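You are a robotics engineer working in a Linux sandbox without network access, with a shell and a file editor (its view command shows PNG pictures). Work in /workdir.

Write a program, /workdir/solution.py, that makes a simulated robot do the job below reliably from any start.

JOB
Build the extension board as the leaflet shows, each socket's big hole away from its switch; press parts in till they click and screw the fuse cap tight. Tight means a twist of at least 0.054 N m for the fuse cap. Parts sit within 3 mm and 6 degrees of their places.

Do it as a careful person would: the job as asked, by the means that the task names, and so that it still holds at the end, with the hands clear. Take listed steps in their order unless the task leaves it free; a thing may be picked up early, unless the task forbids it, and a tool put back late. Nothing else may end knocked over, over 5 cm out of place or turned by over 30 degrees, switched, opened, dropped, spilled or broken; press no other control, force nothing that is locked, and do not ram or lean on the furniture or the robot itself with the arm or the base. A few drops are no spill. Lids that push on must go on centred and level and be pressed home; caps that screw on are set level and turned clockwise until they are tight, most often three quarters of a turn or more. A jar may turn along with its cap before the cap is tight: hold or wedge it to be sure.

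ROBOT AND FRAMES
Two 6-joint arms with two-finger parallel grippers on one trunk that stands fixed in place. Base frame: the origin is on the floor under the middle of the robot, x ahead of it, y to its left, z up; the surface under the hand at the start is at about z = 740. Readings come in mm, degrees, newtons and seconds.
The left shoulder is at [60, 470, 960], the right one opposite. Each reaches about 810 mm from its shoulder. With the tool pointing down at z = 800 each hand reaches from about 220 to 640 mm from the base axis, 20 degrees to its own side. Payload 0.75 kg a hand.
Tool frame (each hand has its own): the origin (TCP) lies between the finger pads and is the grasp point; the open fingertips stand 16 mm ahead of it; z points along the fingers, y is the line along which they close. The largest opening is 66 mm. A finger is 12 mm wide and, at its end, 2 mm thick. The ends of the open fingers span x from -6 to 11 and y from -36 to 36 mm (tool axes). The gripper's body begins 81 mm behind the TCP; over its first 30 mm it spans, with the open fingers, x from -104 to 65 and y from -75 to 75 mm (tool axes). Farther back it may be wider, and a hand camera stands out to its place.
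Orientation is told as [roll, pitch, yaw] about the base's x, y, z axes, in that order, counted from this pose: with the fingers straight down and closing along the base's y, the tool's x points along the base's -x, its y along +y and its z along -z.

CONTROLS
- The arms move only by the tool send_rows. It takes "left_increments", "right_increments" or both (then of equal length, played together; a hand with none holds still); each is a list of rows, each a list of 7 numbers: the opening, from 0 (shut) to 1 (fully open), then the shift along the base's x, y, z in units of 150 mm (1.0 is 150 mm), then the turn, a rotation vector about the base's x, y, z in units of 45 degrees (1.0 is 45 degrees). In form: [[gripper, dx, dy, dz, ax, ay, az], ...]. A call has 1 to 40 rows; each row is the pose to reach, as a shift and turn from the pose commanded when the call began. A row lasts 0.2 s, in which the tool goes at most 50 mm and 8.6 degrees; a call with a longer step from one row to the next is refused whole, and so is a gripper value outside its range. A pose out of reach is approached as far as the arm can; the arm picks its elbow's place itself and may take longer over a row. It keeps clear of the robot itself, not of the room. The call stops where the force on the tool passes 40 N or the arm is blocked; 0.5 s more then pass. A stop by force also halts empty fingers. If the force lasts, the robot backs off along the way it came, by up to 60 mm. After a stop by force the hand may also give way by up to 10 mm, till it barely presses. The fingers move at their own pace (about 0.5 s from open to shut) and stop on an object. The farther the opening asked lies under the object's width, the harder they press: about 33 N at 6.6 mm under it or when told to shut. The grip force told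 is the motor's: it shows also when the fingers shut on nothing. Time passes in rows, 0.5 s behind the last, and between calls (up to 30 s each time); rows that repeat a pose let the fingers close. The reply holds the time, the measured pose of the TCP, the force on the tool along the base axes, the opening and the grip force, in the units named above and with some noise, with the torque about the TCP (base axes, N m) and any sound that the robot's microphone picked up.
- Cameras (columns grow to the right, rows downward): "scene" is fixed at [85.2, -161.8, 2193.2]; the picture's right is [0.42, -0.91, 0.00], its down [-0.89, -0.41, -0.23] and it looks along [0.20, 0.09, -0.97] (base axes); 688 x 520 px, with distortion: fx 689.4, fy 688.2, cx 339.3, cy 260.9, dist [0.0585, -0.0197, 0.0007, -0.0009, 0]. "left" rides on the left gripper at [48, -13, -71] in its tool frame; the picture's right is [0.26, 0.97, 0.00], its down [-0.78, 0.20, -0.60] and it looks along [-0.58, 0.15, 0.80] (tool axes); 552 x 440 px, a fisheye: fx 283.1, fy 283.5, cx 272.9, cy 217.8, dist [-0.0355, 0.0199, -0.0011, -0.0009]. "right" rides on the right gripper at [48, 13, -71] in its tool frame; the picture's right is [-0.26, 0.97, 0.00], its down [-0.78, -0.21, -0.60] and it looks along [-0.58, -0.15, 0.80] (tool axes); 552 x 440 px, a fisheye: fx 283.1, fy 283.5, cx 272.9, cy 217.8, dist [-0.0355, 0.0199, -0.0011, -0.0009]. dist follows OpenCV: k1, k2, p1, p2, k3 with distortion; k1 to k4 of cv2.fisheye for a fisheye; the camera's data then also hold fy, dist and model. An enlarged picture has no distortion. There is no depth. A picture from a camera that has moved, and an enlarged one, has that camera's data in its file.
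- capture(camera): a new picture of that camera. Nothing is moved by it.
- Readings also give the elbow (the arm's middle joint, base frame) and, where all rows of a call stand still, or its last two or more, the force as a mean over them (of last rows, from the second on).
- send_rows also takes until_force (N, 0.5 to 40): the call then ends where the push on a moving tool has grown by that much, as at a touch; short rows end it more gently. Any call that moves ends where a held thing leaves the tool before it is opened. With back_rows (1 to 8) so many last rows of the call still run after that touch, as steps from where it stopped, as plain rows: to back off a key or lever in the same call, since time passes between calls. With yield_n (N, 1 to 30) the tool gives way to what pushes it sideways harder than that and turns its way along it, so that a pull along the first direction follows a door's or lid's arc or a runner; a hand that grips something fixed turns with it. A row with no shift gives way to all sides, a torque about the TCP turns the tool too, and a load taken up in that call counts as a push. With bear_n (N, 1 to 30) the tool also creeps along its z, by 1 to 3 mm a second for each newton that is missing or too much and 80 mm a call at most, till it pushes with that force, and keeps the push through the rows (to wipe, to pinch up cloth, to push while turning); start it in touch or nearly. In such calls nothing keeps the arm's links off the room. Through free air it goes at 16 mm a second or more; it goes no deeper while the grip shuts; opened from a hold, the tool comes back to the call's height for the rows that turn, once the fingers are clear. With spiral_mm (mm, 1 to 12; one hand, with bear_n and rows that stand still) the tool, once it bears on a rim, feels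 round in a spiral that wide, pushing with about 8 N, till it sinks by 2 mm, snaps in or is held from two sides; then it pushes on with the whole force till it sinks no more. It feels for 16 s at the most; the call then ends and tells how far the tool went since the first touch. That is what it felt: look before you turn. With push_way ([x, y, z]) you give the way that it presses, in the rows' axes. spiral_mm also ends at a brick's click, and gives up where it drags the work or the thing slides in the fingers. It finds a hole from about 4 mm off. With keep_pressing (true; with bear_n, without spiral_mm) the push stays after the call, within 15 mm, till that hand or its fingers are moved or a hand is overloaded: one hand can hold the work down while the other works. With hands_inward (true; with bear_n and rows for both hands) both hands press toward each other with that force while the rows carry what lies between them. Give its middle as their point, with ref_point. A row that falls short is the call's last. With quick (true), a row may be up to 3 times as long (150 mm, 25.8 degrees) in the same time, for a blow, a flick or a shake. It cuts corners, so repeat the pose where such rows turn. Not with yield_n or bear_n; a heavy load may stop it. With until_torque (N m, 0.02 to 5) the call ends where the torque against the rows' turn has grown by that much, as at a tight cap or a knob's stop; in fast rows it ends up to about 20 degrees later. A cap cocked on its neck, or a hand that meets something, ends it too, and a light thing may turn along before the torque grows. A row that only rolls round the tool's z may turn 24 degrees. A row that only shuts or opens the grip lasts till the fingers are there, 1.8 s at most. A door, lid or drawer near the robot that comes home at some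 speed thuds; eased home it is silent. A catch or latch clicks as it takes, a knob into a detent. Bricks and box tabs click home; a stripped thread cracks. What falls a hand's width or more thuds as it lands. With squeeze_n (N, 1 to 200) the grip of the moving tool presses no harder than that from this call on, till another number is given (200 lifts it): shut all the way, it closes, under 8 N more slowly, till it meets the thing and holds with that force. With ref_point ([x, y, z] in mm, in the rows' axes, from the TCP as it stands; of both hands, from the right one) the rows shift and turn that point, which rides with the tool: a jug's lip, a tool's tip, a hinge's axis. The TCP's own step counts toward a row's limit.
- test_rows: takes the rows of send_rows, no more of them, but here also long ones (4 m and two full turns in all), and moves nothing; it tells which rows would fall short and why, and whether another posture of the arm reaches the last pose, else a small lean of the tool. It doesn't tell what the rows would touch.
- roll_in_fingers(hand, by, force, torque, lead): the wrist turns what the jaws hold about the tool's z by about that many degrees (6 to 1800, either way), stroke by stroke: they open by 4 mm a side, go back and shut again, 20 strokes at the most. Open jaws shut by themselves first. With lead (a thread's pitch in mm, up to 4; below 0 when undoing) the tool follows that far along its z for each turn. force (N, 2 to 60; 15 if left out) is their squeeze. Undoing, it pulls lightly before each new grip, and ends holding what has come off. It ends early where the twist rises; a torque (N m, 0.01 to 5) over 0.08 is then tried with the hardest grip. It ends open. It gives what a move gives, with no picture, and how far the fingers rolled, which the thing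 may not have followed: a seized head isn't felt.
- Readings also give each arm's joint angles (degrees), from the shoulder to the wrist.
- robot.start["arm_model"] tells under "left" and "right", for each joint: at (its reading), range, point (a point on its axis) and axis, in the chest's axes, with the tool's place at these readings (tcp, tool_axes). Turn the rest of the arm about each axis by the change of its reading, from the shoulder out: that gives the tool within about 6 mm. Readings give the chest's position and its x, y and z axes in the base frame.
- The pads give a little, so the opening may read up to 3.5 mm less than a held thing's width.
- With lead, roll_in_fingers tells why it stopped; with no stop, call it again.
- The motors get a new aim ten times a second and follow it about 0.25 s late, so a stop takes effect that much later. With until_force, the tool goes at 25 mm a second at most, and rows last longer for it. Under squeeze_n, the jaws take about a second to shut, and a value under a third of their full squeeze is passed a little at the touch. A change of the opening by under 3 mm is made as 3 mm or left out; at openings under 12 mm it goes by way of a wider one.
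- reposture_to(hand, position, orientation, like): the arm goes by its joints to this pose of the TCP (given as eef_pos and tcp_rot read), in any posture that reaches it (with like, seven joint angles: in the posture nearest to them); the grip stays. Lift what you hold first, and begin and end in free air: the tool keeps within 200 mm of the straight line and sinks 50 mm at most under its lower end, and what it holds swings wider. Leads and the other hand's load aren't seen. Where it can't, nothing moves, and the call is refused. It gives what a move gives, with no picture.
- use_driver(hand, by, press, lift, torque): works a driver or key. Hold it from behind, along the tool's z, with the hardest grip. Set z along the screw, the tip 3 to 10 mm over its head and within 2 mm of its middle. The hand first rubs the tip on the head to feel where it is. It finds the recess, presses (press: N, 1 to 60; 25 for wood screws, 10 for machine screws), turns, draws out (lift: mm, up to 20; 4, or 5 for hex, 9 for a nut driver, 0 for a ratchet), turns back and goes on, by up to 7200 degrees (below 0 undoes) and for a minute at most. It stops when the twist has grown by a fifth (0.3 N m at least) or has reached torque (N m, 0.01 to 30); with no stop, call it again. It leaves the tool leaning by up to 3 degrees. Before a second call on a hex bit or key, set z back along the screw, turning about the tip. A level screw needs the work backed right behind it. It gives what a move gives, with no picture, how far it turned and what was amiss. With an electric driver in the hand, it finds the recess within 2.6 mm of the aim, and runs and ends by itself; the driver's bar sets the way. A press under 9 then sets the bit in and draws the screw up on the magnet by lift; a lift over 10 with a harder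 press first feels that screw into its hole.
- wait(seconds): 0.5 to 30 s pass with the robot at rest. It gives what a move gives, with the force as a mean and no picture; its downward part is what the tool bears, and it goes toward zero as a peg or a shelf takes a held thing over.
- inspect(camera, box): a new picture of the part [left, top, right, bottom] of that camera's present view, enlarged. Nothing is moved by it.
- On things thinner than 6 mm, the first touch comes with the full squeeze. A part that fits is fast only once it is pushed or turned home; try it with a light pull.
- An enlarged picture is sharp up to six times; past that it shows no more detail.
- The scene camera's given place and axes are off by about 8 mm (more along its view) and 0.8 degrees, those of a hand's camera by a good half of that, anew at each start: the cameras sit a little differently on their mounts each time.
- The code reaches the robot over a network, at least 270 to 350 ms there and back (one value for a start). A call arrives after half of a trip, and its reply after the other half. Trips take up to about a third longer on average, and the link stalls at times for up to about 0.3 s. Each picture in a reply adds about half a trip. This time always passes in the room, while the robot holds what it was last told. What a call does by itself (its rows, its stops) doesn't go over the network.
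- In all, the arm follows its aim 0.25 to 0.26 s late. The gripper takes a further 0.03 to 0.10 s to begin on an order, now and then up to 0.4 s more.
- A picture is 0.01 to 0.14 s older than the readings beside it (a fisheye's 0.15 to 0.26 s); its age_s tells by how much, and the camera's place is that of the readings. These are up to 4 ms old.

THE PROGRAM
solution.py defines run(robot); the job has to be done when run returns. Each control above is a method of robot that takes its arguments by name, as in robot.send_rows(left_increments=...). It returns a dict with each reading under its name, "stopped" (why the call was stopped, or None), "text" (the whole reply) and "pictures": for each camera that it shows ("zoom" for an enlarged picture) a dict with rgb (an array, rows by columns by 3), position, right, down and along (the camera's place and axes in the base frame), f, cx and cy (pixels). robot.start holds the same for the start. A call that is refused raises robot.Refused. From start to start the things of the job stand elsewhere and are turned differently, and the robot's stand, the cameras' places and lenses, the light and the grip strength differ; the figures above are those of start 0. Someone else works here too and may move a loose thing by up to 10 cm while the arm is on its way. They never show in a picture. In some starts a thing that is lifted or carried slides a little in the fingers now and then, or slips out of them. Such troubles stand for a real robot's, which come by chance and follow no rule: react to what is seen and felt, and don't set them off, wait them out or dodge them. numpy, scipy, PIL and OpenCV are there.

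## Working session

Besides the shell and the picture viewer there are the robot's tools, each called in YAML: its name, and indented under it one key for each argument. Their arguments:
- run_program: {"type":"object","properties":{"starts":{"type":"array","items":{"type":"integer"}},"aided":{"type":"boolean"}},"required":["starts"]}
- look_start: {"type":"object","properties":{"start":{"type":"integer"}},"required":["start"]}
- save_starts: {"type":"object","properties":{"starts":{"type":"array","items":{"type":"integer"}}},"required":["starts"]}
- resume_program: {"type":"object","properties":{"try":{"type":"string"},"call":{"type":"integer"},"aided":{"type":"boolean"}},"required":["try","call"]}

Start 0 reads:
time_s: 0.0
left_eef_pos: [383.5, 163.7, 987.0]
left_tcp_rot: [0.7, 0.7, -0.2]
left_wrist_force: [0.0, -0.6, 0.2]
left_moment: [0.03, 0.03, 0.02]
left_opening: 66.1
left_gripper_force: 0.0
left_joint angles: [43.4, 18.5, 0.0, 79.0, 0.0, 83.6, 43.2]
left_elbow: [170.0, 366.1, 1226.1]
right_eef_pos: [314.5, -160.0, 1080.1]
right_tcp_rot: [-0.8, 0.5, 0.2]
right_wrist_force: [-0.9, -0.4, 0.0]
right_moment: [0.0, 0.02, -0.02]
right_opening: 66.1
right_gripper_force: 0.0
right_joint angles: [50.6, 9.1, 0.0, 74.6, 0.0, 97.3, 50.4]
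right_elbow: [126.9, -388.0, 1246.8]
chest position: [0.1, 0.0, 960.0]
chest axes: [[1.0, -0.0002, 0.0], [0.0002, 1.0, 0.0], [0.0, 0.0, 1.0]]
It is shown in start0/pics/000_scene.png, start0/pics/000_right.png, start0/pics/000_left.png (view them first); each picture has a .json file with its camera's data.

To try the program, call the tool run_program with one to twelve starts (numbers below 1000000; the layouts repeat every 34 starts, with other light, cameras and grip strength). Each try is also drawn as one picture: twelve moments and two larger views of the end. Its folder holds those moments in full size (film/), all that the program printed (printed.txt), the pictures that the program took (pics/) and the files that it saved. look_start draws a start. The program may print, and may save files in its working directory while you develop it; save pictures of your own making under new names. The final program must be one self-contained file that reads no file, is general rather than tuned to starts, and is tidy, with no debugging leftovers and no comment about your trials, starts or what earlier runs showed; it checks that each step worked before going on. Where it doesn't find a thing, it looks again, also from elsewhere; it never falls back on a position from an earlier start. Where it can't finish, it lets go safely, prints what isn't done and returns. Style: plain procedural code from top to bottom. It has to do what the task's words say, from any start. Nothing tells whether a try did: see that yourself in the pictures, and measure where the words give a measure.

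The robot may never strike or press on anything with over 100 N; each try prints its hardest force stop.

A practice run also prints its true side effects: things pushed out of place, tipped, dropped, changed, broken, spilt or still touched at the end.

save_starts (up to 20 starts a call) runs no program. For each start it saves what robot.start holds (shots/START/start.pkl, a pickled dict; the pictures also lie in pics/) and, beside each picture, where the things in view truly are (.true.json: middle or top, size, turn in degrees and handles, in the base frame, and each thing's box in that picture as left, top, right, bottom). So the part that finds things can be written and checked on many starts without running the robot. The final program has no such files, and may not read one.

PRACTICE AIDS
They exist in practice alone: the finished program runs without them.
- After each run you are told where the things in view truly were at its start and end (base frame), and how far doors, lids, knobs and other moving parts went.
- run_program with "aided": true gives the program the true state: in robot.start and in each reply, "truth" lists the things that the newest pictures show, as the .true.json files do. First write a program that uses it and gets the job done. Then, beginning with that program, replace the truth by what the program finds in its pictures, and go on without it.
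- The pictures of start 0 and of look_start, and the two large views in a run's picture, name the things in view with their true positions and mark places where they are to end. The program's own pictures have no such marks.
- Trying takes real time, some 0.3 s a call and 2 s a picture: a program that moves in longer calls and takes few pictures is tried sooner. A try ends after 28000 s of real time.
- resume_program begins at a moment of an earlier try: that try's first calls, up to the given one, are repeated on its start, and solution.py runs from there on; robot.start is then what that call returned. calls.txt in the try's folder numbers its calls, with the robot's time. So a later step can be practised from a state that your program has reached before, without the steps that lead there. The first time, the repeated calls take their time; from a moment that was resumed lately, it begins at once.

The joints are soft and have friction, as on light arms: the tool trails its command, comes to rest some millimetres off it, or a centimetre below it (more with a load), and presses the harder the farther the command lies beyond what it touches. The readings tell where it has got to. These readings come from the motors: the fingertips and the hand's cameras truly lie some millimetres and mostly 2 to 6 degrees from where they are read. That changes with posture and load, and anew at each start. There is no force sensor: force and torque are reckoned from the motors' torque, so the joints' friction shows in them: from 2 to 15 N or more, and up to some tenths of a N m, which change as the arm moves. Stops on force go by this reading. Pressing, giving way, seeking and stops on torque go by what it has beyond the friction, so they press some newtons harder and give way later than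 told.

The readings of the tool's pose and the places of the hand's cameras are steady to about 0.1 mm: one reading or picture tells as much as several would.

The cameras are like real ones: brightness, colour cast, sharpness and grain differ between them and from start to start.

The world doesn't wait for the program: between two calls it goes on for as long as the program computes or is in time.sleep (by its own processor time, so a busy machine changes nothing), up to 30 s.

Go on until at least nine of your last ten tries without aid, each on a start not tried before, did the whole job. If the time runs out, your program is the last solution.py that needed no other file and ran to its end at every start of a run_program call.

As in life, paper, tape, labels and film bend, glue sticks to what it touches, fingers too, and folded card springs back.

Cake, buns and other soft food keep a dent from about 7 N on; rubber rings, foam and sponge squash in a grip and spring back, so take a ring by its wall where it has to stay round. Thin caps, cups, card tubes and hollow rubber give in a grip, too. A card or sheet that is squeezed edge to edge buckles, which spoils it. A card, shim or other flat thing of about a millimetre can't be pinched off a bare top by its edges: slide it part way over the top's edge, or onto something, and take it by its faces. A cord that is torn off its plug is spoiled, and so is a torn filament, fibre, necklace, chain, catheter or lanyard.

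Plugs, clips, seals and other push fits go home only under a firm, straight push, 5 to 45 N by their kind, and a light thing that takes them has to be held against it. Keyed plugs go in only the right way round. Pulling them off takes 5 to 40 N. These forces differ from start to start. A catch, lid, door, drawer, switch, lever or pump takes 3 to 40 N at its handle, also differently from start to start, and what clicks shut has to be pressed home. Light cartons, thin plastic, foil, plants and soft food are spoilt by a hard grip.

```bash
cd /workdir; ls -laR . | head -60; for f in start0/pics/*.json; do echo $f; cat $f; echo; done; nproc; free -g; python3 -c "import cv2, scipy, numpy; print(cv2.__version__, scipy.__version__, numpy.__version__)"; pip list 2>/dev/null
```

```text
.:
total 16
drwxr-xr-x  4 agent agent 4096 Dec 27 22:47 .
drwxr-xr-x 22 root  root  4096 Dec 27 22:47 ..
drwxr-xr-x  2 agent agent 4096 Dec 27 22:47 pics
drwxr-xr-x  3 agent agent 4096 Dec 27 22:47 start0

./pics:
total 8
drwxr-xr-x 2 agent agent 4096 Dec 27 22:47 .
drwxr-xr-x 4 agent agent 4096 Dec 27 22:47 ..

./start0:
total 12
drwxr-xr-x 3 agent agent 4096 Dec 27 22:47 .
drwxr-xr-x 4 agent agent 4096 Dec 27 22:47 ..
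drwxr-xr-x 2 agent agent 4096 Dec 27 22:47 pics

./start0/pics:
total 1196
drwxr-xr-x 2 agent agent   4096 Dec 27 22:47 .
drwxr-xr-x 3 agent agent   4096 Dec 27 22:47 ..
-rw-r--r-- 1 agent agent    273 Jan  1  1970 000_left.json
-rw-r--r-- 1 agent agent 294646 Jan  1  1970 000_left.png
-rw-r--r-- 1 agent agent    277 Jan  1  1970 000_right.json
-rw-r--r-- 1 agent agent 351964 Jan  1  1970 000_right.png
-rw-r--r-- 1 agent agent    275 Jan  1  1970 000_scene.json
-rw-r--r-- 1 agent agent 556161 Jan  1  1970 000_scene.png
start0/pics/000_left.json
{"position": [335.0, 150.8, 1057.2], "right": [-0.2516, 0.9677, 0.0174], "down": [0.7837, 0.1932, 0.5903], "along": [0.5679, 0.1622, -0.807], "f": 283.1, "cx": 272.9, "cy": 217.8, "fy": 283.5, "dist": [-0.0355, 0.0199, -0.0011, -0.0009], "model": "fisheye", "age_s": 0.229}
start0/pics/000_right.json
{"position": [267.9, -146.3, 1150.6], "right": [0.2528, 0.9674, -0.0132], "down": [0.7823, -0.1964, 0.5912], "along": [0.5694, -0.1598, -0.8064], "f": 283.1, "cx": 272.9, "cy": 217.8, "fy": 283.5, "dist": [-0.0355, 0.0199, -0.0011, -0.0009], "model": "fisheye", "age_s": 0.194}
start0/pics/000_scene.json
{"position": [85.2, -161.8, 2193.2], "right": [0.4179, -0.9085, 0.0], "down": [-0.8851, -0.4072, -0.2253], "along": [0.2046, 0.0941, -0.9743], "f": 689.4, "cx": 339.3, "cy": 260.9, "fy": 688.2, "dist": [0.0585, -0.0197, 0.0007, -0.0009, 0], "model": "radial", "age_s": 0.021}
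2
               total        used        free      shared  buff/cache   available
Mem:               3           0           3           0           0           3
Swap:              0           0           0
4.12.0 1.16.1 2.3.5
```

View /workdir/start0/pics/000_scene.png

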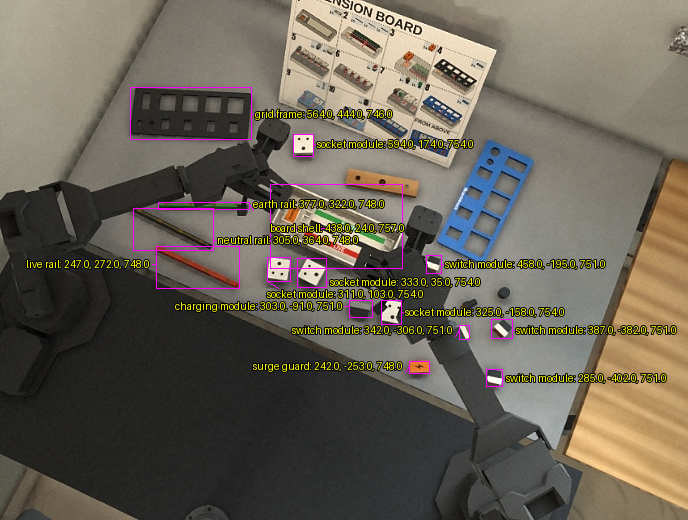

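View /workdir/start0/pics/000_right.png

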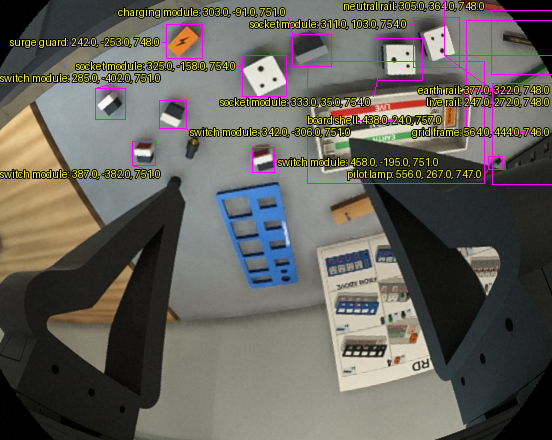

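View /workdir/start0/pics/000_left.png

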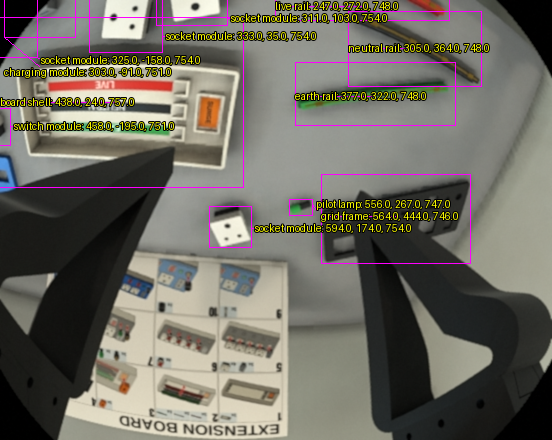

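save_starts:
  starts: [0,1,2,3,4,5,6,7,8,9,10,11,12,13,14,15,16]

```text
shots/0: start.pkl, pics/000_scene.true.json, pics/000_right.true.json, pics/000_left.true.json
shots/1: start.pkl, pics/000_scene.true.json, pics/000_right.true.json, pics/000_left.true.json
shots/2: start.pkl, pics/000_scene.true.json, pics/000_right.true.json, pics/000_left.true.json
shots/3: start.pkl, pics/000_scene.true.json, pics/000_right.true.json, pics/000_left.true.json
shots/4: start.pkl, pics/000_scene.true.json, pics/000_right.true.json, pics/000_left.true.json
shots/5: start.pkl, pics/000_scene.true.json, pics/000_right.true.json, pics/000_left.true.json
shots/6: start.pkl, pics/000_scene.true.json, pics/000_right.true.json, pics/000_left.true.json
shots/7: start.pkl, pics/000_scene.true.json, pics/000_right.true.json, pics/000_left.true.json
shots/8: start.pkl, pics/000_scene.true.json, pics/000_right.true.json, pics/000_left.true.json
shots/9: start.pkl, pics/000_scene.true.json, pics/000_right.true.json, pics/000_left.true.json
shots/10: start.pkl, pics/000_scene.true.json, pics/000_right.true.json, pics/000_left.true.json
shots/11: start.pkl, pics/000_scene.true.json, pics/000_right.true.json, pics/000_left.true.json
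shots/12: start.pkl, pics/000_scene.true.json, pics/000_right.true.json, pics/000_left.true.json
shots/13: start.pkl, pics/000_scene.true.json, pics/000_right.true.json, pics/000_left.true.json
shots/14: start.pkl, pics/000_scene.true.json, pics/000_right.true.json, pics/000_left.true.json
shots/15: start.pkl, pics/000_scene.true.json, pics/000_right.true.json, pics/000_left.true.json
shots/16: start.pkl, pics/000_scene.true.json, pics/000_right.true.json, pics/000_left.true.json
```

```bash
cd /workdir; ls -la shots/0 shots/0/pics; cat shots/0/pics/000_scene.true.json; python3 -c "
import pickle
s=pickle.load(open('shots/0/start.pkl','rb'))
for k,v in s.items():
    if k=='pictures':
        for c,p in v.items():
            print(c,{kk:(vv if kk!='rgb' else vv.shape) for kk,vv in p.items()})
    else: print(k,':',v)
"
```

```text
shots/0:
total 2492
drwxr-xr-x  3 agent agent    4096 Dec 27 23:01 .
drwxr-xr-x 19 agent agent    4096 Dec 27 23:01 ..
drwxr-xr-x  2 agent agent    4096 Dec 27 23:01 pics
-rw-r--r--  1 agent agent 2535484 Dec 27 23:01 start.pkl

shots/0/pics:
total 1200
drwxr-xr-x 2 agent agent   4096 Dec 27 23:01 .
drwxr-xr-x 3 agent agent   4096 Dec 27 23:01 ..
-rw-r--r-- 1 agent agent    273 Jan  1  1970 000_left.json
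-rw-r--r-- 1 agent agent 283626 Jan  1  1970 000_left.png
-rw-r--r-- 1 agent agent   2641 Jan  1  1970 000_left.true.json
-rw-r--r-- 1 agent agent    277 Jan  1  1970 000_right.json
-rw-r--r-- 1 agent agent 343540 Jan  1  1970 000_right.png
-rw-r--r-- 1 agent agent   2727 Jan  1  1970 000_right.true.json
-rw-r--r-- 1 agent agent    275 Jan  1  1970 000_scene.json
-rw-r--r-- 1 agent agent 562231 Jan  1  1970 000_scene.png
-rw-r--r-- 1 agent agent   2744 Jan  1  1970 000_scene.true.json
{"time_s": 0.0, "things": [{"name": "board shell", "centre": [438.0, 24.0, 757.0], "size": [268.0, 112.0, 34.0], "yaw": -91.0, "tilt": 0, "foot_top_z": [740.0, 774.0], "box": [270, 184, 402, 268]}, {"name": "earth rail", "centre": [377.0, 322.0, 748.0], "size": [200.0, 12.0, 16.0], "yaw": -67.0, "tilt": 0, "foot_top_z": [740.0, 756.0], "box": [158, 202, 249, 209]}, {"name": "neutral rail", "centre": [305.0, 364.0, 748.0], "size": [200.0, 12.0, 16.0], "yaw": 87.0, "tilt": 0, "foot_top_z": [740.0, 756.0], "box": [133, 208, 213, 250]}, {"name": "live rail", "centre": [247.0, 272.0, 748.0], "size": [200.0, 12.0, 16.0], "yaw": 89.0, "tilt": 0, "foot_top_z": [740.0, 756.0], "box": [156, 246, 239, 288]}, {"name": "surge guard", "centre": [242.0, -253.0, 748.0], "size": [24.0, 40.0, 16.0], "yaw": 26.0, "tilt": 0, "foot_top_z": [740.0, 756.0], "box": [409, 361, 429, 373]}, {"name": "grid frame", "centre": [564.0, 444.0, 746.0], "size": [268.0, 112.0, 11.0], "yaw": -69.0, "tilt": 0, "foot_top_z": [740.0, 751.0], "box": [130, 87, 251, 139]}, {"name": "socket module", "centre": [594.0, 174.0, 754.0], "size": [44.0, 45.0, 28.0], "yaw": 115.0, "tilt": 0, "foot_top_z": [740.0, 768.0], "box": [293, 134, 313, 156]}, {"name": "switch module", "centre": [458.0, -195.0, 751.0], "size": [22.0, 30.0, 28.0], "yaw":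 3.0, "tilt": 82, "foot_top_z": [738.0, 763.0], "box": [426, 255, 441, 273]}, {"name": "socket module", "centre": [311.0, 103.0, 754.0], "size": [44.0, 45.0, 28.0], "yaw": -75.0, "tilt": 0, "foot_top_z": [740.0, 768.0], "box": [267, 257, 290, 281]}, {"name": "switch module", "centre": [285.0, -402.0, 751.0], "size": [22.0, 30.0, 28.0], "yaw": 12.0, "tilt": 82, "foot_top_z": [738.0, 763.0], "box": [486, 369, 502, 386]}, {"name": "socket module", "centre": [333.0, 35.0, 754.0], "size": [44.0, 45.0, 28.0], "yaw": 176.0, "tilt": 0, "foot_top_z": [740.0, 768.0], "box": [297, 258, 326, 287]}, {"name": "switch module", "centre": [342.0, -306.0, 751.0], "size": [22.0, 30.0, 28.0], "yaw": 134.0, "tilt": 82, "foot_top_z": [738.0, 763.0], "box": [459, 325, 469, 339]}, {"name": "socket module", "centre": [325.0, -158.0, 754.0], "size": [44.0, 45.0, 28.0], "yaw": 103.0, "tilt": 0, "foot_top_z": [740.0, 768.0], "box": [381, 300, 401, 324]}, {"name": "switch module", "centre": [387.0, -382.0, 751.0], "size": [22.0, 30.0, 28.0], "yaw": -23.0, "tilt": 82, "foot_top_z": [738.0, 763.0], "box": [491, 319, 512, 338]}, {"name": "charging module", "centre": [303.0, -91.0, 751.0], "size": [22.0, 45.0, 28.0], "yaw": -168.0, "tilt": 82, "foot_top_z": [738.0, 763.0], "box": [349, 300, 372, 317]}, {"name": "pilot lamp", "centre": [556.0, 267.0, 747.0], "size": [14.0, 14.0, 30.0], "yaw": 33.0, "tilt": 90, "foot_top_z": [740.0, 754.0]}]}stopped : None
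text : time_s: 0.0
left_eef_pos: [383.5, 163.7, 987.0]
left_tcp_rot: [0.7, 0.7, -0.2]
left_wrist_force: [0.0, -0.6, 0.2]
left_moment: [0.03, 0.03, 0.02]
left_opening: 66.1
left_gripper_force: 0.0
left_joint angles: [43.4, 18.5, 0.0, 79.0, 0.0, 83.6, 43.2]
left_elbow: [170.0, 366.1, 1226.1]
right_eef_pos: [314.5, -160.0, 1080.1]
right_tcp_rot: [-0.8, 0.5, 0.2]
right_wrist_force: [-0.9, -0.4, 0.0]
right_moment: [0.0, 0.02, -0.02]
right_opening: 66.1
right_gripper_force: 0.0
right_joint angles: [50.6, 9.1, 0.0, 74.6, 0.0, 97.3, 50.4]
right_elbow: [126.9, -388.0, 1246.8]
chest position: [0.1, 0.0, 960.0]
chest axes: [[1.0, -0.0002, 0.0], [0.0002, 1.0, 0.0], [0.0, 0.0, 1.0]]
time_s : 0.0
left_eef_pos : [383.5, 163.7, 987.0]
left_tcp_rot : [0.7, 0.7, -0.2]
left_wrist_force : [0.0, -0.6, 0.2]
left_moment : [0.03, 0.03, 0.02]
left_opening : 66.1
left_gripper_force : 0.0
left_joint angles : [43.4, 18.5, 0.0, 79.0, 0.0, 83.6, 43.2]
left_elbow : [170.0, 366.1, 1226.1]
right_eef_pos : [314.5, -160.0, 1080.1]
right_tcp_rot : [-0.8, 0.5, 0.2]
right_wrist_force : [-0.9, -0.4, 0.0]
right_moment : [0.0, 0.02, -0.02]
right_opening : 66.1
right_gripper_force : 0.0
right_joint angles : [50.6, 9.1, 0.0, 74.6, 0.0, 97.3, 50.4]
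right_elbow : [126.9, -388.0, 1246.8]
chest position : [0.1, 0.0, 960.0]
chest axes : [[1.0, -0.0002, 0.0], [0.0002, 1.0, 0.0], [0.0, 0.0, 1.0]]
scene {'position': array([  85.2, -161.8, 2193.2]), 'right': array([ 0.4179, -0.9085,  0.    ]), 'down': array([-0.8851, -0.4072, -0.2253]), 'along': array([ 0.2046,  0.0941, -0.9743]), 'f': 689.4, 'cx': 339.3, 'cy': 260.9, 'fy': 688.2, 'dist': array([ 0.0585, -0.0197,  0.0007, -0.0009,  0.    ]), 'model': 'radial', 'age_s': 0.021, 'rgb': (520, 688, 3)}
right {'position': array([ 267.9, -146.3, 1150.6]), 'right': array([ 0.2528,  0.9674, -0.0132]), 'down': array([ 0.7823, -0.1964,  0.5912]), 'along': array([ 0.5694, -0.1598, -0.8064]), 'f': 283.1, 'cx': 272.9, 'cy': 217.8, 'fy': 283.5, 'dist': array([-0.0355,  0.0199, -0.0011, -0.0009]), 'model': 'fisheye', 'age_s': 0.194, 'rgb': (440, 552, 3)}
left {'position': array([ 335. ,  150.8, 1057.2]), 'right': array([-0.2516,  0.9677,  0.0174]), 'down': array([0.7837, 0.1932, 0.5903]), 'along': array([ 0.5679,  0.1622, -0.807 ]), 'f': 283.1, 'cx': 272.9, 'cy': 217.8, 'fy': 283.5, 'dist': array([-0.0355,  0.0199, -0.0011, -0.0009]), 'model': 'fisheye', 'age_s': 0.229, 'rgb': (440, 552, 3)}
arm_model : {'left': {'at': [43.45, 18.45, 0.0, 78.99, -0.03, 83.58, 43.19], 'range': [[-175.0, 175.0], [-104.0, 70.0], [0.0, 0.0], [2.0, 178.0], [-175.0, 175.0], [-105.0, 126.0], [-175.0, 175.0]], 'point': [[60.0, 470.0, -48.0], [60.0, 470.0, 0.0], [60.0, 470.0, 0.0], [169.9, 365.8, 265.7], [313.9, 229.5, 239.8], [385.9, 161.3, 226.8], [384.6, 162.6, 122.1]], 'axis': [[0.0, 0.0, -1.0], [0.6877, 0.726, 0.0], [0.0, 0.0, 0.0], [0.6877, 0.726, 0.0], [-0.7199, 0.6819, 0.1296], [0.6878, 0.7259, 0.0006], [0.0126, -0.0127, 0.9998]], 'slides': [False, False, False, False, False, False, False], 'tcp': [383.5,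 163.8, 27.1], 'tool_axes': [[-0.9999, 0.0038, 0.0118], [0.0039, 0.9999, 0.0126], [-0.0118, 0.0127, -0.9999]]}, 'right': {'at': [50.62, 9.1, 0.0, 74.6, -0.02, 97.26, 50.37], 'range': [[-175.0, 175.0], [-104.0, 70.0], [0.0, 0.0], [2.0, 178.0], [-175.0, 175.0], [-105.0, 126.0], [-175.0, 175.0]], 'point': [[60.0, -470.0, -48.0], [60.0, -470.0, 0.0], [60.0, -470.0, 0.0], [127.4, -387.9, 286.8], [253.6, -234.2, 308.7], [316.6, -157.4, 319.7], [315.6, -158.8, 215.0]], 'axis': [[0.0, 0.0, 1.0], [-0.7729, 0.6345, 0.0], [0.0, 0.0, 0.0], [-0.7729, 0.6345, 0.0], [0.6307, 0.7683, 0.1097], [-0.7729, 0.6345, -0.0004], [-0.0103, -0.0132, -0.9999]], 'slides': [False, False, False, False, False, False, False], 'tcp': [314.6, -160.0, 120.0], 'tool_axes': [[-0.9999, -0.0034, 0.0096], [-0.0036, 0.9999, -0.0131], [-0.0095, -0.0132, -0.9999]]}}
```

save_starts:
  starts: [17,18,19,20,21,22,23,24,25,26,27,28,29,30,31,32,33]

```text
shots/17: start.pkl, pics/000_scene.true.json, pics/000_right.true.json, pics/000_left.true.json
shots/18: start.pkl, pics/000_scene.true.json, pics/000_right.true.json, pics/000_left.true.json
shots/19: start.pkl, pics/000_scene.true.json, pics/000_right.true.json, pics/000_left.true.json
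shots/20: start.pkl, pics/000_scene.true.json, pics/000_right.true.json, pics/000_left.true.json
shots/21: start.pkl, pics/000_scene.true.json, pics/000_right.true.json, pics/000_left.true.json
shots/22: start.pkl, pics/000_scene.true.json, pics/000_right.true.json, pics/000_left.true.json
shots/23: start.pkl, pics/000_scene.true.json, pics/000_right.true.json, pics/000_left.true.json
shots/24: start.pkl, pics/000_scene.true.json, pics/000_right.true.json, pics/000_left.true.json
shots/25: start.pkl, pics/000_scene.true.json, pics/000_right.true.json, pics/000_left.true.json
shots/26: start.pkl, pics/000_scene.true.json, pics/000_right.true.json, pics/000_left.true.json
shots/27: start.pkl, pics/000_scene.true.json, pics/000_right.true.json, pics/000_left.true.json
shots/28: start.pkl, pics/000_scene.true.json, pics/000_right.true.json, pics/000_left.true.json
shots/29: start.pkl, pics/000_scene.true.json, pics/000_right.true.json, pics/000_left.true.json
shots/30: start.pkl, pics/000_scene.true.json, pics/000_right.true.json, pics/000_left.true.json
shots/31: start.pkl, pics/000_scene.true.json, pics/000_right.true.json, pics/000_left.true.json
shots/32: start.pkl, pics/000_scene.true.json, pics/000_right.true.json, pics/000_left.true.json
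shots/33: start.pkl, pics/000_scene.true.json, pics/000_right.true.json, pics/000_left.true.json
```

```bash
cd /workdir; mkdir -p v; python3 -c "
from PIL import Image
ims=[Image.open(f'shots/{i}/pics/000_scene.png') for i in range(34)]
for k in range(0,34,6):
    M=Image.new('RGB',(688*3,520*2))
    for j,im in enumerate(ims[k:k+6]):
        M.paste(im,((j%3)*688,(j//3)*520))
    M.save(f'v/m{k}.png')
ims[0].resize((688*3,520*3),Image.LANCZOS).save('v/s0.png')
"
```

```text
(no output)
```

View /workdir/v/s0.png

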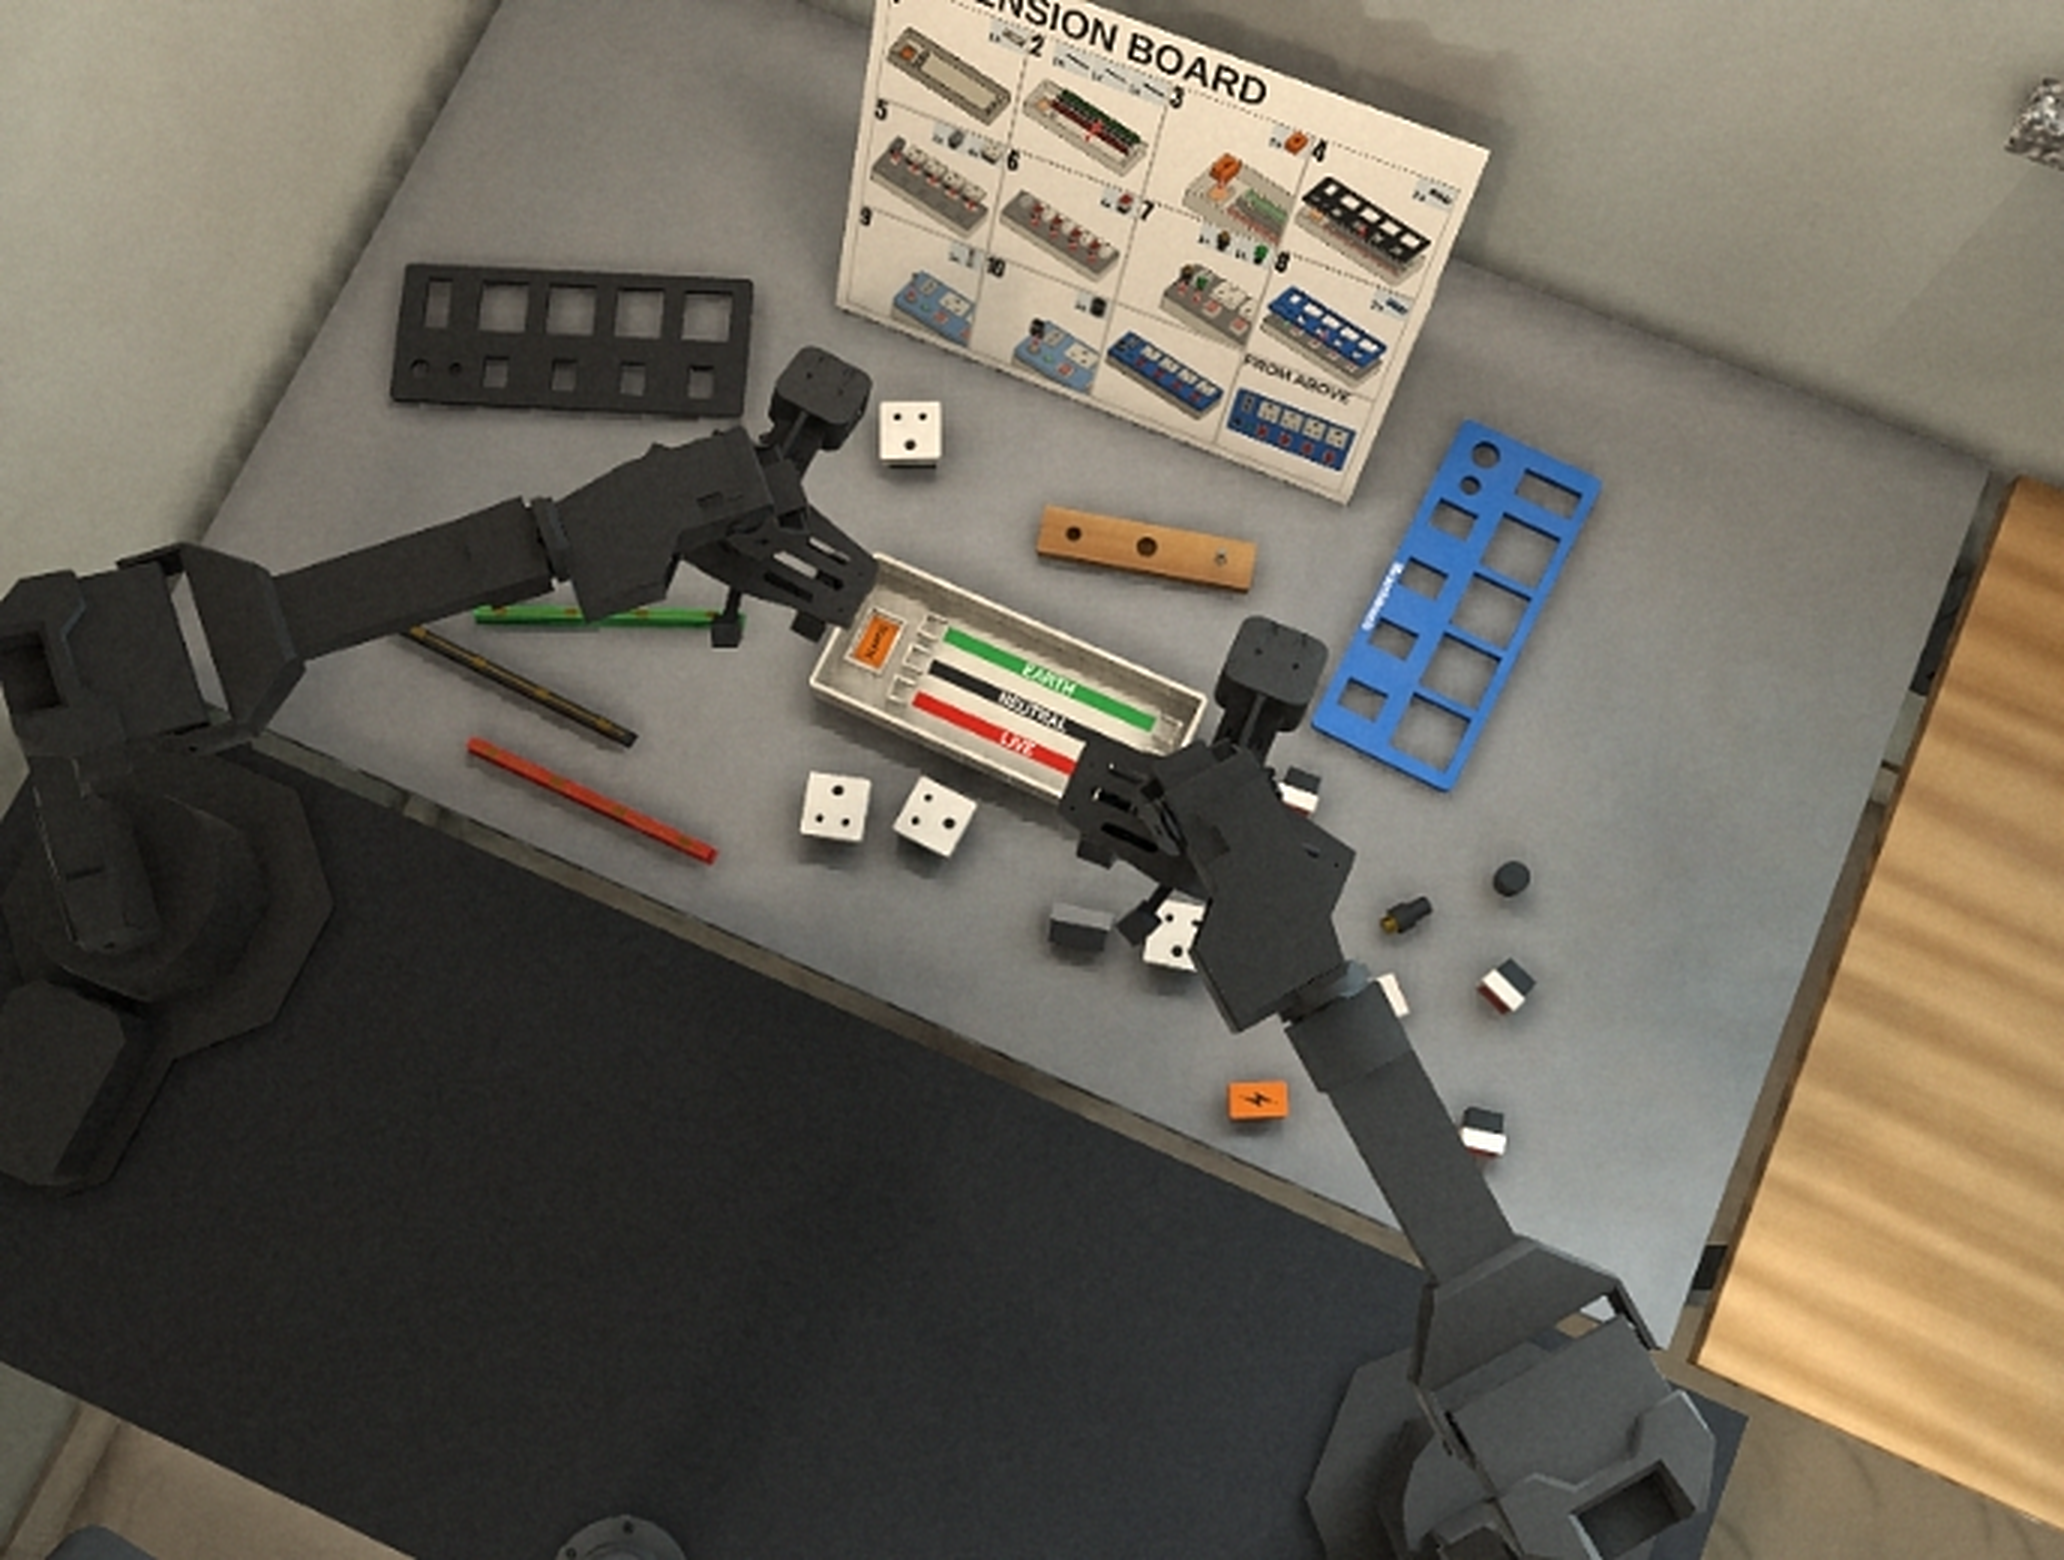

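View /workdir/v/m0.png

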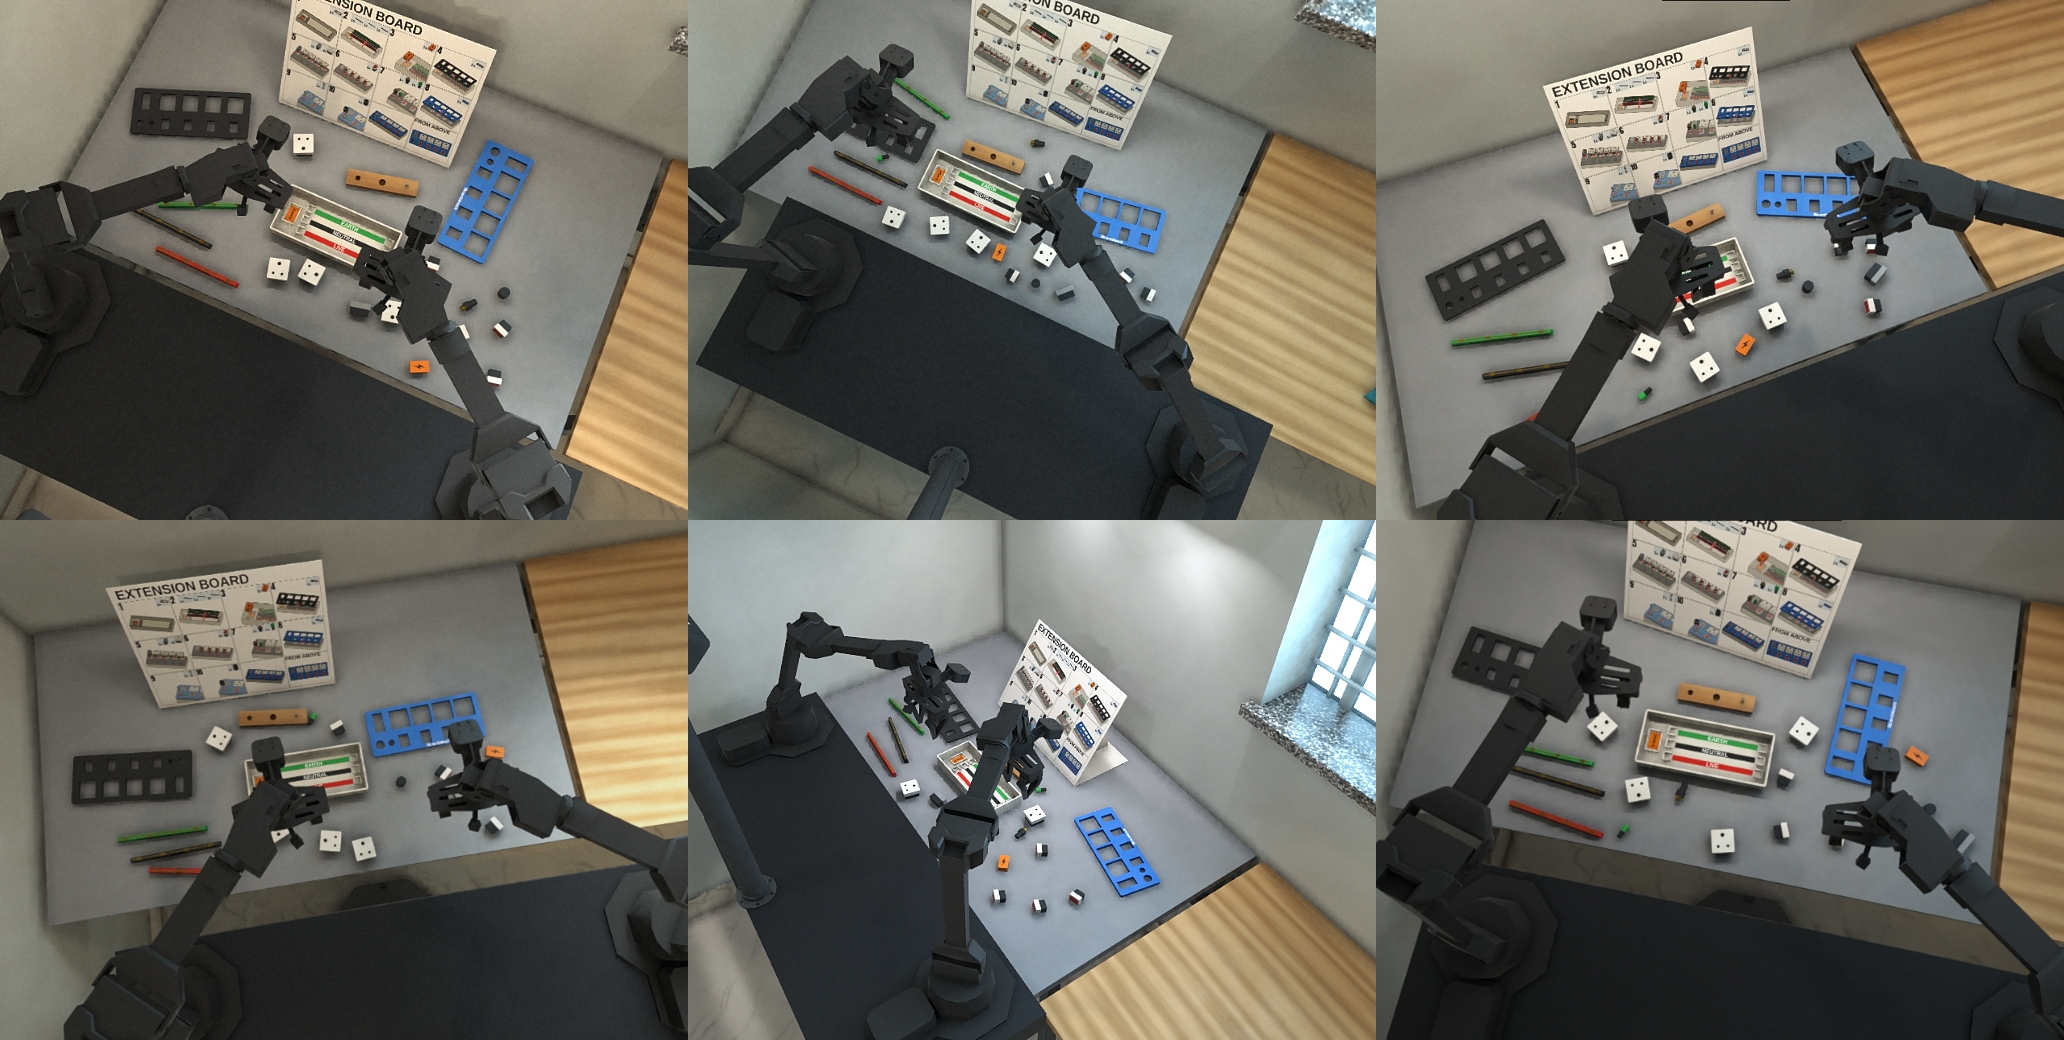

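```bash
cd /workdir; python3 -c "
import json,pickle
import numpy as np
for i in range(34):
    s=pickle.load(open(f'shots/{i}/start.pkl','rb'))
    p=s['pictures']['scene']
    print(i,p['position'],p['along'],p['f'],p['rgb'].shape,'|',s['pictures']['left']['f'],s['pictures']['left']['rgb'].shape, s['pictures']['left']['model'],s['arm_model']['left']['point'][1],s['chest position'], s['left_eef_pos'])
names=set()
for i in range(34):
    for c in ['scene','left','right']:
        t=json.load(open(f'shots/{i}/pics/000_{c}.true.json'))
        for th in t['things']:
            names.add((th['name'],tuple(th['size']),th['tilt'],tuple(th['foot_top_z']), tuple(k for k in th if k not in ('name','centre','size','yaw','tilt','foot_top_z','box'))))
for n in sorted(names): print(n)
"
```

```text
0 [  85.2 -161.8 2193.2] [ 0.2046  0.0941 -0.9743] 689.4 (520, 688, 3) | 283.1 (440, 552, 3) fisheye [60.0, 470.0, 0.0] [0.1, 0.0, 960.0] [383.5, 163.7, 987.0]
1 [ 188.2   -5.1 1867. ] [ 0.0841  0.0392 -0.9957] 451.2 (520, 688, 3) | 283.1 (440, 552, 3) fisheye [60.0, 470.0, 0.0] [-0.1, 0.2, 959.9] [378.0, 378.3, 1003.9]
2 [  63.4  213.8 1878.5] [ 0.3403 -0.1268 -0.9317] 552.3 (520, 688, 3) | 283.1 (440, 552, 3) fisheye [60.0, 470.0, 0.0] [-0.0, -0.1, 959.7] [304.9, 178.2, 1079.7]
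3 [ 214.2  139.1 1930.6] [ 0.2079 -0.0332 -0.9776] 522.9 (520, 688, 3) | 283.1 (440, 552, 3) fisheye [60.0, 470.0, 0.0] [0.0, -0.1, 960.1] [356.5, 217.9, 1020.9]
4 [ -210.  -1095.5  2173.7] [ 0.3749  0.5712 -0.7302] 689.4 (520, 688, 3) | 283.1 (440, 552, 3) fisheye [60.0, 470.0, 0.0] [-0.0, -0.2, 959.9] [284.0, 49.9, 1068.5]
5 [ 204.8  103.9 1911.7] [ 0.198   0.04   -0.9794] 585.0 (520, 688, 3) | 283.1 (440, 552, 3) fisheye [60.0, 470.0, 0.0] [-0.1, -0.0, 960.0] [478.6, 350.6, 998.7]
6 [ 1.806e+02 -3.000e-01  1.871e+03] [ 0.1972  0.0741 -0.9776] 580.8 (520, 688, 3) | 283.1 (440, 552, 3) fisheye [60.0, 470.0, 0.0] [0.0, 0.0, 959.9] [387.3, 258.7, 1046.1]
7 [  49.8   86.5 1842.4] [ 0.3347 -0.0617 -0.9403] 584.3 (520, 688, 3) | 283.1 (440, 552, 3) fisheye [60.0, 470.0, 0.0] [0.1, 0.0, 959.9] [277.3, 80.7, 1081.0]
8 [ 145.7  250.6 1810.1] [ 0.2987 -0.1579 -0.9412] 671.1 (520, 688, 3) | 283.1 (440, 552, 3) fisheye [60.0, 470.0, 0.0] [0.2, -0.0, 959.9] [424.4, 264.8, 984.7]
9 [ 190.2 -116.8 1901.1] [ 0.1358  0.0395 -0.99  ] 469.7 (520, 688, 3) | 283.1 (440, 552, 3) fisheye [60.0, 470.0, 0.0] [0.3, -0.3, 959.9] [350.8, 24.0, 953.5]
10 [  33.1   31.9 1853.3] [ 0.2819  0.0973 -0.9545] 517.0 (520, 688, 3) | 283.1 (440, 552, 3) fisheye [60.0, 470.0, 0.0] [-0.1, 0.0, 960.1] [442.4, 358.5, 1055.7]
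11 [ 121.6  349.1 1885.1] [ 0.1298 -0.2438 -0.9611] 478.4 (520, 688, 3) | 283.1 (440, 552, 3) fisheye [60.0, 470.0, 0.0] [-0.0, -0.0, 960.1] [348.2, 51.4, 1000.3]
12 [-217.9  -92.8 2187.6] [ 0.3537  0.0705 -0.9327] 689.4 (520, 688, 3) | 283.1 (440, 552, 3) fisheye [60.0, 470.0, 0.0] [0.0, -0.2, 959.9] [333.4, 114.6, 1022.2]
13 [ 124.3 -231.5 1864.8] [ 0.2444  0.1873 -0.9514] 538.6 (520, 688, 3) | 283.1 (440, 552, 3) fisheye [60.0, 470.0, 0.0] [0.1, -0.0, 960.1] [316.2, 157.2, 1066.2]
14 [  59.9  -53.3 1850.6] [ 0.2475  0.1099 -0.9626] 451.2 (520, 688, 3) | 283.1 (440, 552, 3) fisheye [60.0, 470.0, 0.0] [0.2, -0.1, 959.9] [364.8, 202.4, 1018.7]
15 [ -64.7    9.1 2209.2] [ 0.2829  0.1054 -0.9533] 689.4 (520, 688, 3) | 283.1 (440, 552, 3) fisheye [60.0, 470.0, 0.0] [-0.1, 0.2, 960.0] [442.1, 370.6, 1025.3]
16 [  19.2  -64.6 2196.4] [ 0.2941  0.11   -0.9494] 689.4 (520, 688, 3) | 283.1 (440, 552, 3) fisheye [60.0, 470.0, 0.0] [-0.0, 0.2, 959.9] [446.0, 279.4, 1006.5]
17 [ 125.9 -620.9 1376.7] [ 0.4271  0.689  -0.5855] 611.2 (520, 688, 3) | 283.1 (440, 552, 3) fisheye [60.0, 470.0, 0.0] [0.1, 0.1, 960.3] [311.8, 166.1, 1077.2]
18 [  73.2  318.1 2219.3] [ 0.2392 -0.1263 -0.9627] 689.4 (520, 688, 3) | 283.1 (440, 552, 3) fisheye [60.0, 470.0, 0.0] [0.2, -0.1, 960.0] [325.4, 136.8, 1032.1]
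19 [-139.9 -224.9 2148.7] [ 0.386   0.1135 -0.9155] 689.4 (520, 688, 3) | 283.1 (440, 552, 3) fisheye [60.0, 470.0, 0.0] [0.2, -0.0, 960.1] [345.6, 68.4, 982.9]
20 [-1.0000e+00  3.2900e+01  2.1726e+03] [ 0.2691 -0.0276 -0.9627] 689.4 (520, 688, 3) | 283.1 (440, 552, 3) fisheye [60.0, 470.0, 0.0] [-0.2, -0.0, 960.0] [332.7, 118.8, 1029.1]
21 [ 185.4  293.3 1880.9] [ 0.2125 -0.1156 -0.9703] 567.5 (520, 688, 3) | 283.1 (440, 552, 3) fisheye [60.0, 470.0, 0.0] [0.0, -0.0, 960.2] [442.9, 314.0, 979.2]
22 [ -27.8  105.1 2192.2] [ 0.2564  0.0806 -0.9632] 689.4 (520, 688, 3) | 283.1 (440, 552, 3) fisheye [60.0, 470.0, 0.0] [0.0, -0.2, 960.1] [368.2, 197.1, 1033.9]
23 [   1.9   66.8 1872.2] [ 0.3155 -0.0494 -0.9476] 538.7 (520, 688, 3) | 283.1 (440, 552, 3) fisheye [60.0, 470.0, 0.0] [-0.0, -0.0, 960.1] [315.1, 160.0, 1061.0]
24 [ 194.6   99.6 1903.2] [ 0.2108 -0.0203 -0.9773] 556.2 (520, 688, 3) | 283.1 (440, 552, 3) fisheye [60.0, 470.0, 0.0] [-0.0, 0.0, 959.8] [405.2, 256.3, 1002.7]
25 [ 128.1 -584.5 1540. ] [ 0.2354  0.6145 -0.753 ] 529.9 (520, 688, 3) | 283.1 (440, 552, 3) fisheye [60.0, 470.0, 0.0] [0.1, 0.2, 960.1] [429.2, 399.4, 985.1]
26 [ 100.6  223.2 1879.4] [ 0.2384 -0.1227 -0.9634] 529.1 (520, 688, 3) | 283.1 (440, 552, 3) fisheye [60.0, 470.0, 0.0] [0.1, -0.2, 960.1] [397.6, 304.1, 982.6]
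27 [ -51.8  206.6 1920.7] [ 0.3879 -0.066  -0.9194] 681.3 (520, 688, 3) | 283.1 (440, 552, 3) fisheye [60.0, 470.0, 0.0] [0.2, -0.0, 960.1] [412.3, 210.9, 997.7]
28 [ 120.7   77.4 1940.8] [ 0.2425 -0.1024 -0.9647] 634.3 (520, 688, 3) | 283.1 (440, 552, 3) fisheye [60.0, 470.0, 0.0] [0.1, 0.0, 959.9] [278.3, 76.3, 1055.6]
29 [  94.9 -160.1 2209.8] [ 0.2241  0.1315 -0.9657] 689.4 (520, 688, 3) | 283.1 (440, 552, 3) fisheye [60.0, 470.0, 0.0] [0.1, -0.2, 960.1] [339.0, 97.3, 1022.1]
30 [ 246.1  111.7 1840.6] [ 0.1207 -0.085  -0.989 ] 509.1 (520, 688, 3) | 283.1 (440, 552, 3) fisheye [60.0, 470.0, 0.0] [0.1, -0.1, 960.0] [322.7, 143.3, 1034.4]
31 [  45.9  168.1 1881.5] [ 0.3173 -0.0245 -0.948 ] 668.3 (520, 688, 3) | 283.1 (440, 552, 3) fisheye [60.0, 470.0, 0.0] [-0.1, -0.0, 960.0] [396.2, 244.2, 1045.3]
32 [ -30.1  -76.1 1878.5] [ 0.3494  0.0442 -0.9359] 649.9 (520, 688, 3) | 283.1 (440, 552, 3) fisheye [60.0, 470.0, 0.0] [0.1, -0.1, 960.2] [351.0, 29.2, 997.7]
33 [  20.4  155.2 2149.4] [ 0.3126 -0.1214 -0.9421] 689.4 (520, 688, 3) | 283.1 (440, 552, 3) fisheye [60.0, 470.0, 0.0] [-0.0, -0.1, 959.9] [324.9, 137.6, 1000.5]
('board shell', (268.0, 112.0, 34.0), 0, (740.0, 774.0), ())
('cartridge fuse', (6.0, 6.0, 32.0), 0, (744.0, 776.0), ())
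('charging module', (22.0, 45.0, 28.0), 82, (738.0, 763.0), ())
('earth rail', (200.0, 12.0, 16.0), 0, (740.0, 756.0), ())
('grid frame', (268.0, 112.0, 11.0), 0, (740.0, 751.0), ())
('live rail', (200.0, 12.0, 16.0), 0, (740.0, 756.0), ())
('neutral rail', (200.0, 12.0, 16.0), 0, (740.0, 756.0), ())
('pilot lamp', (14.0, 14.0, 30.0), 90, (737.0, 757.0), ())
('pilot lamp', (14.0, 14.0, 30.0), 90, (740.0, 754.0), ())
('socket module', (44.0, 45.0, 28.0), 0, (740.0, 768.0), ())
('surge guard', (24.0, 40.0, 16.0), 0, (740.0, 756.0), ())
('switch module', (22.0, 30.0, 28.0), 82, (738.0, 763.0), ())
```

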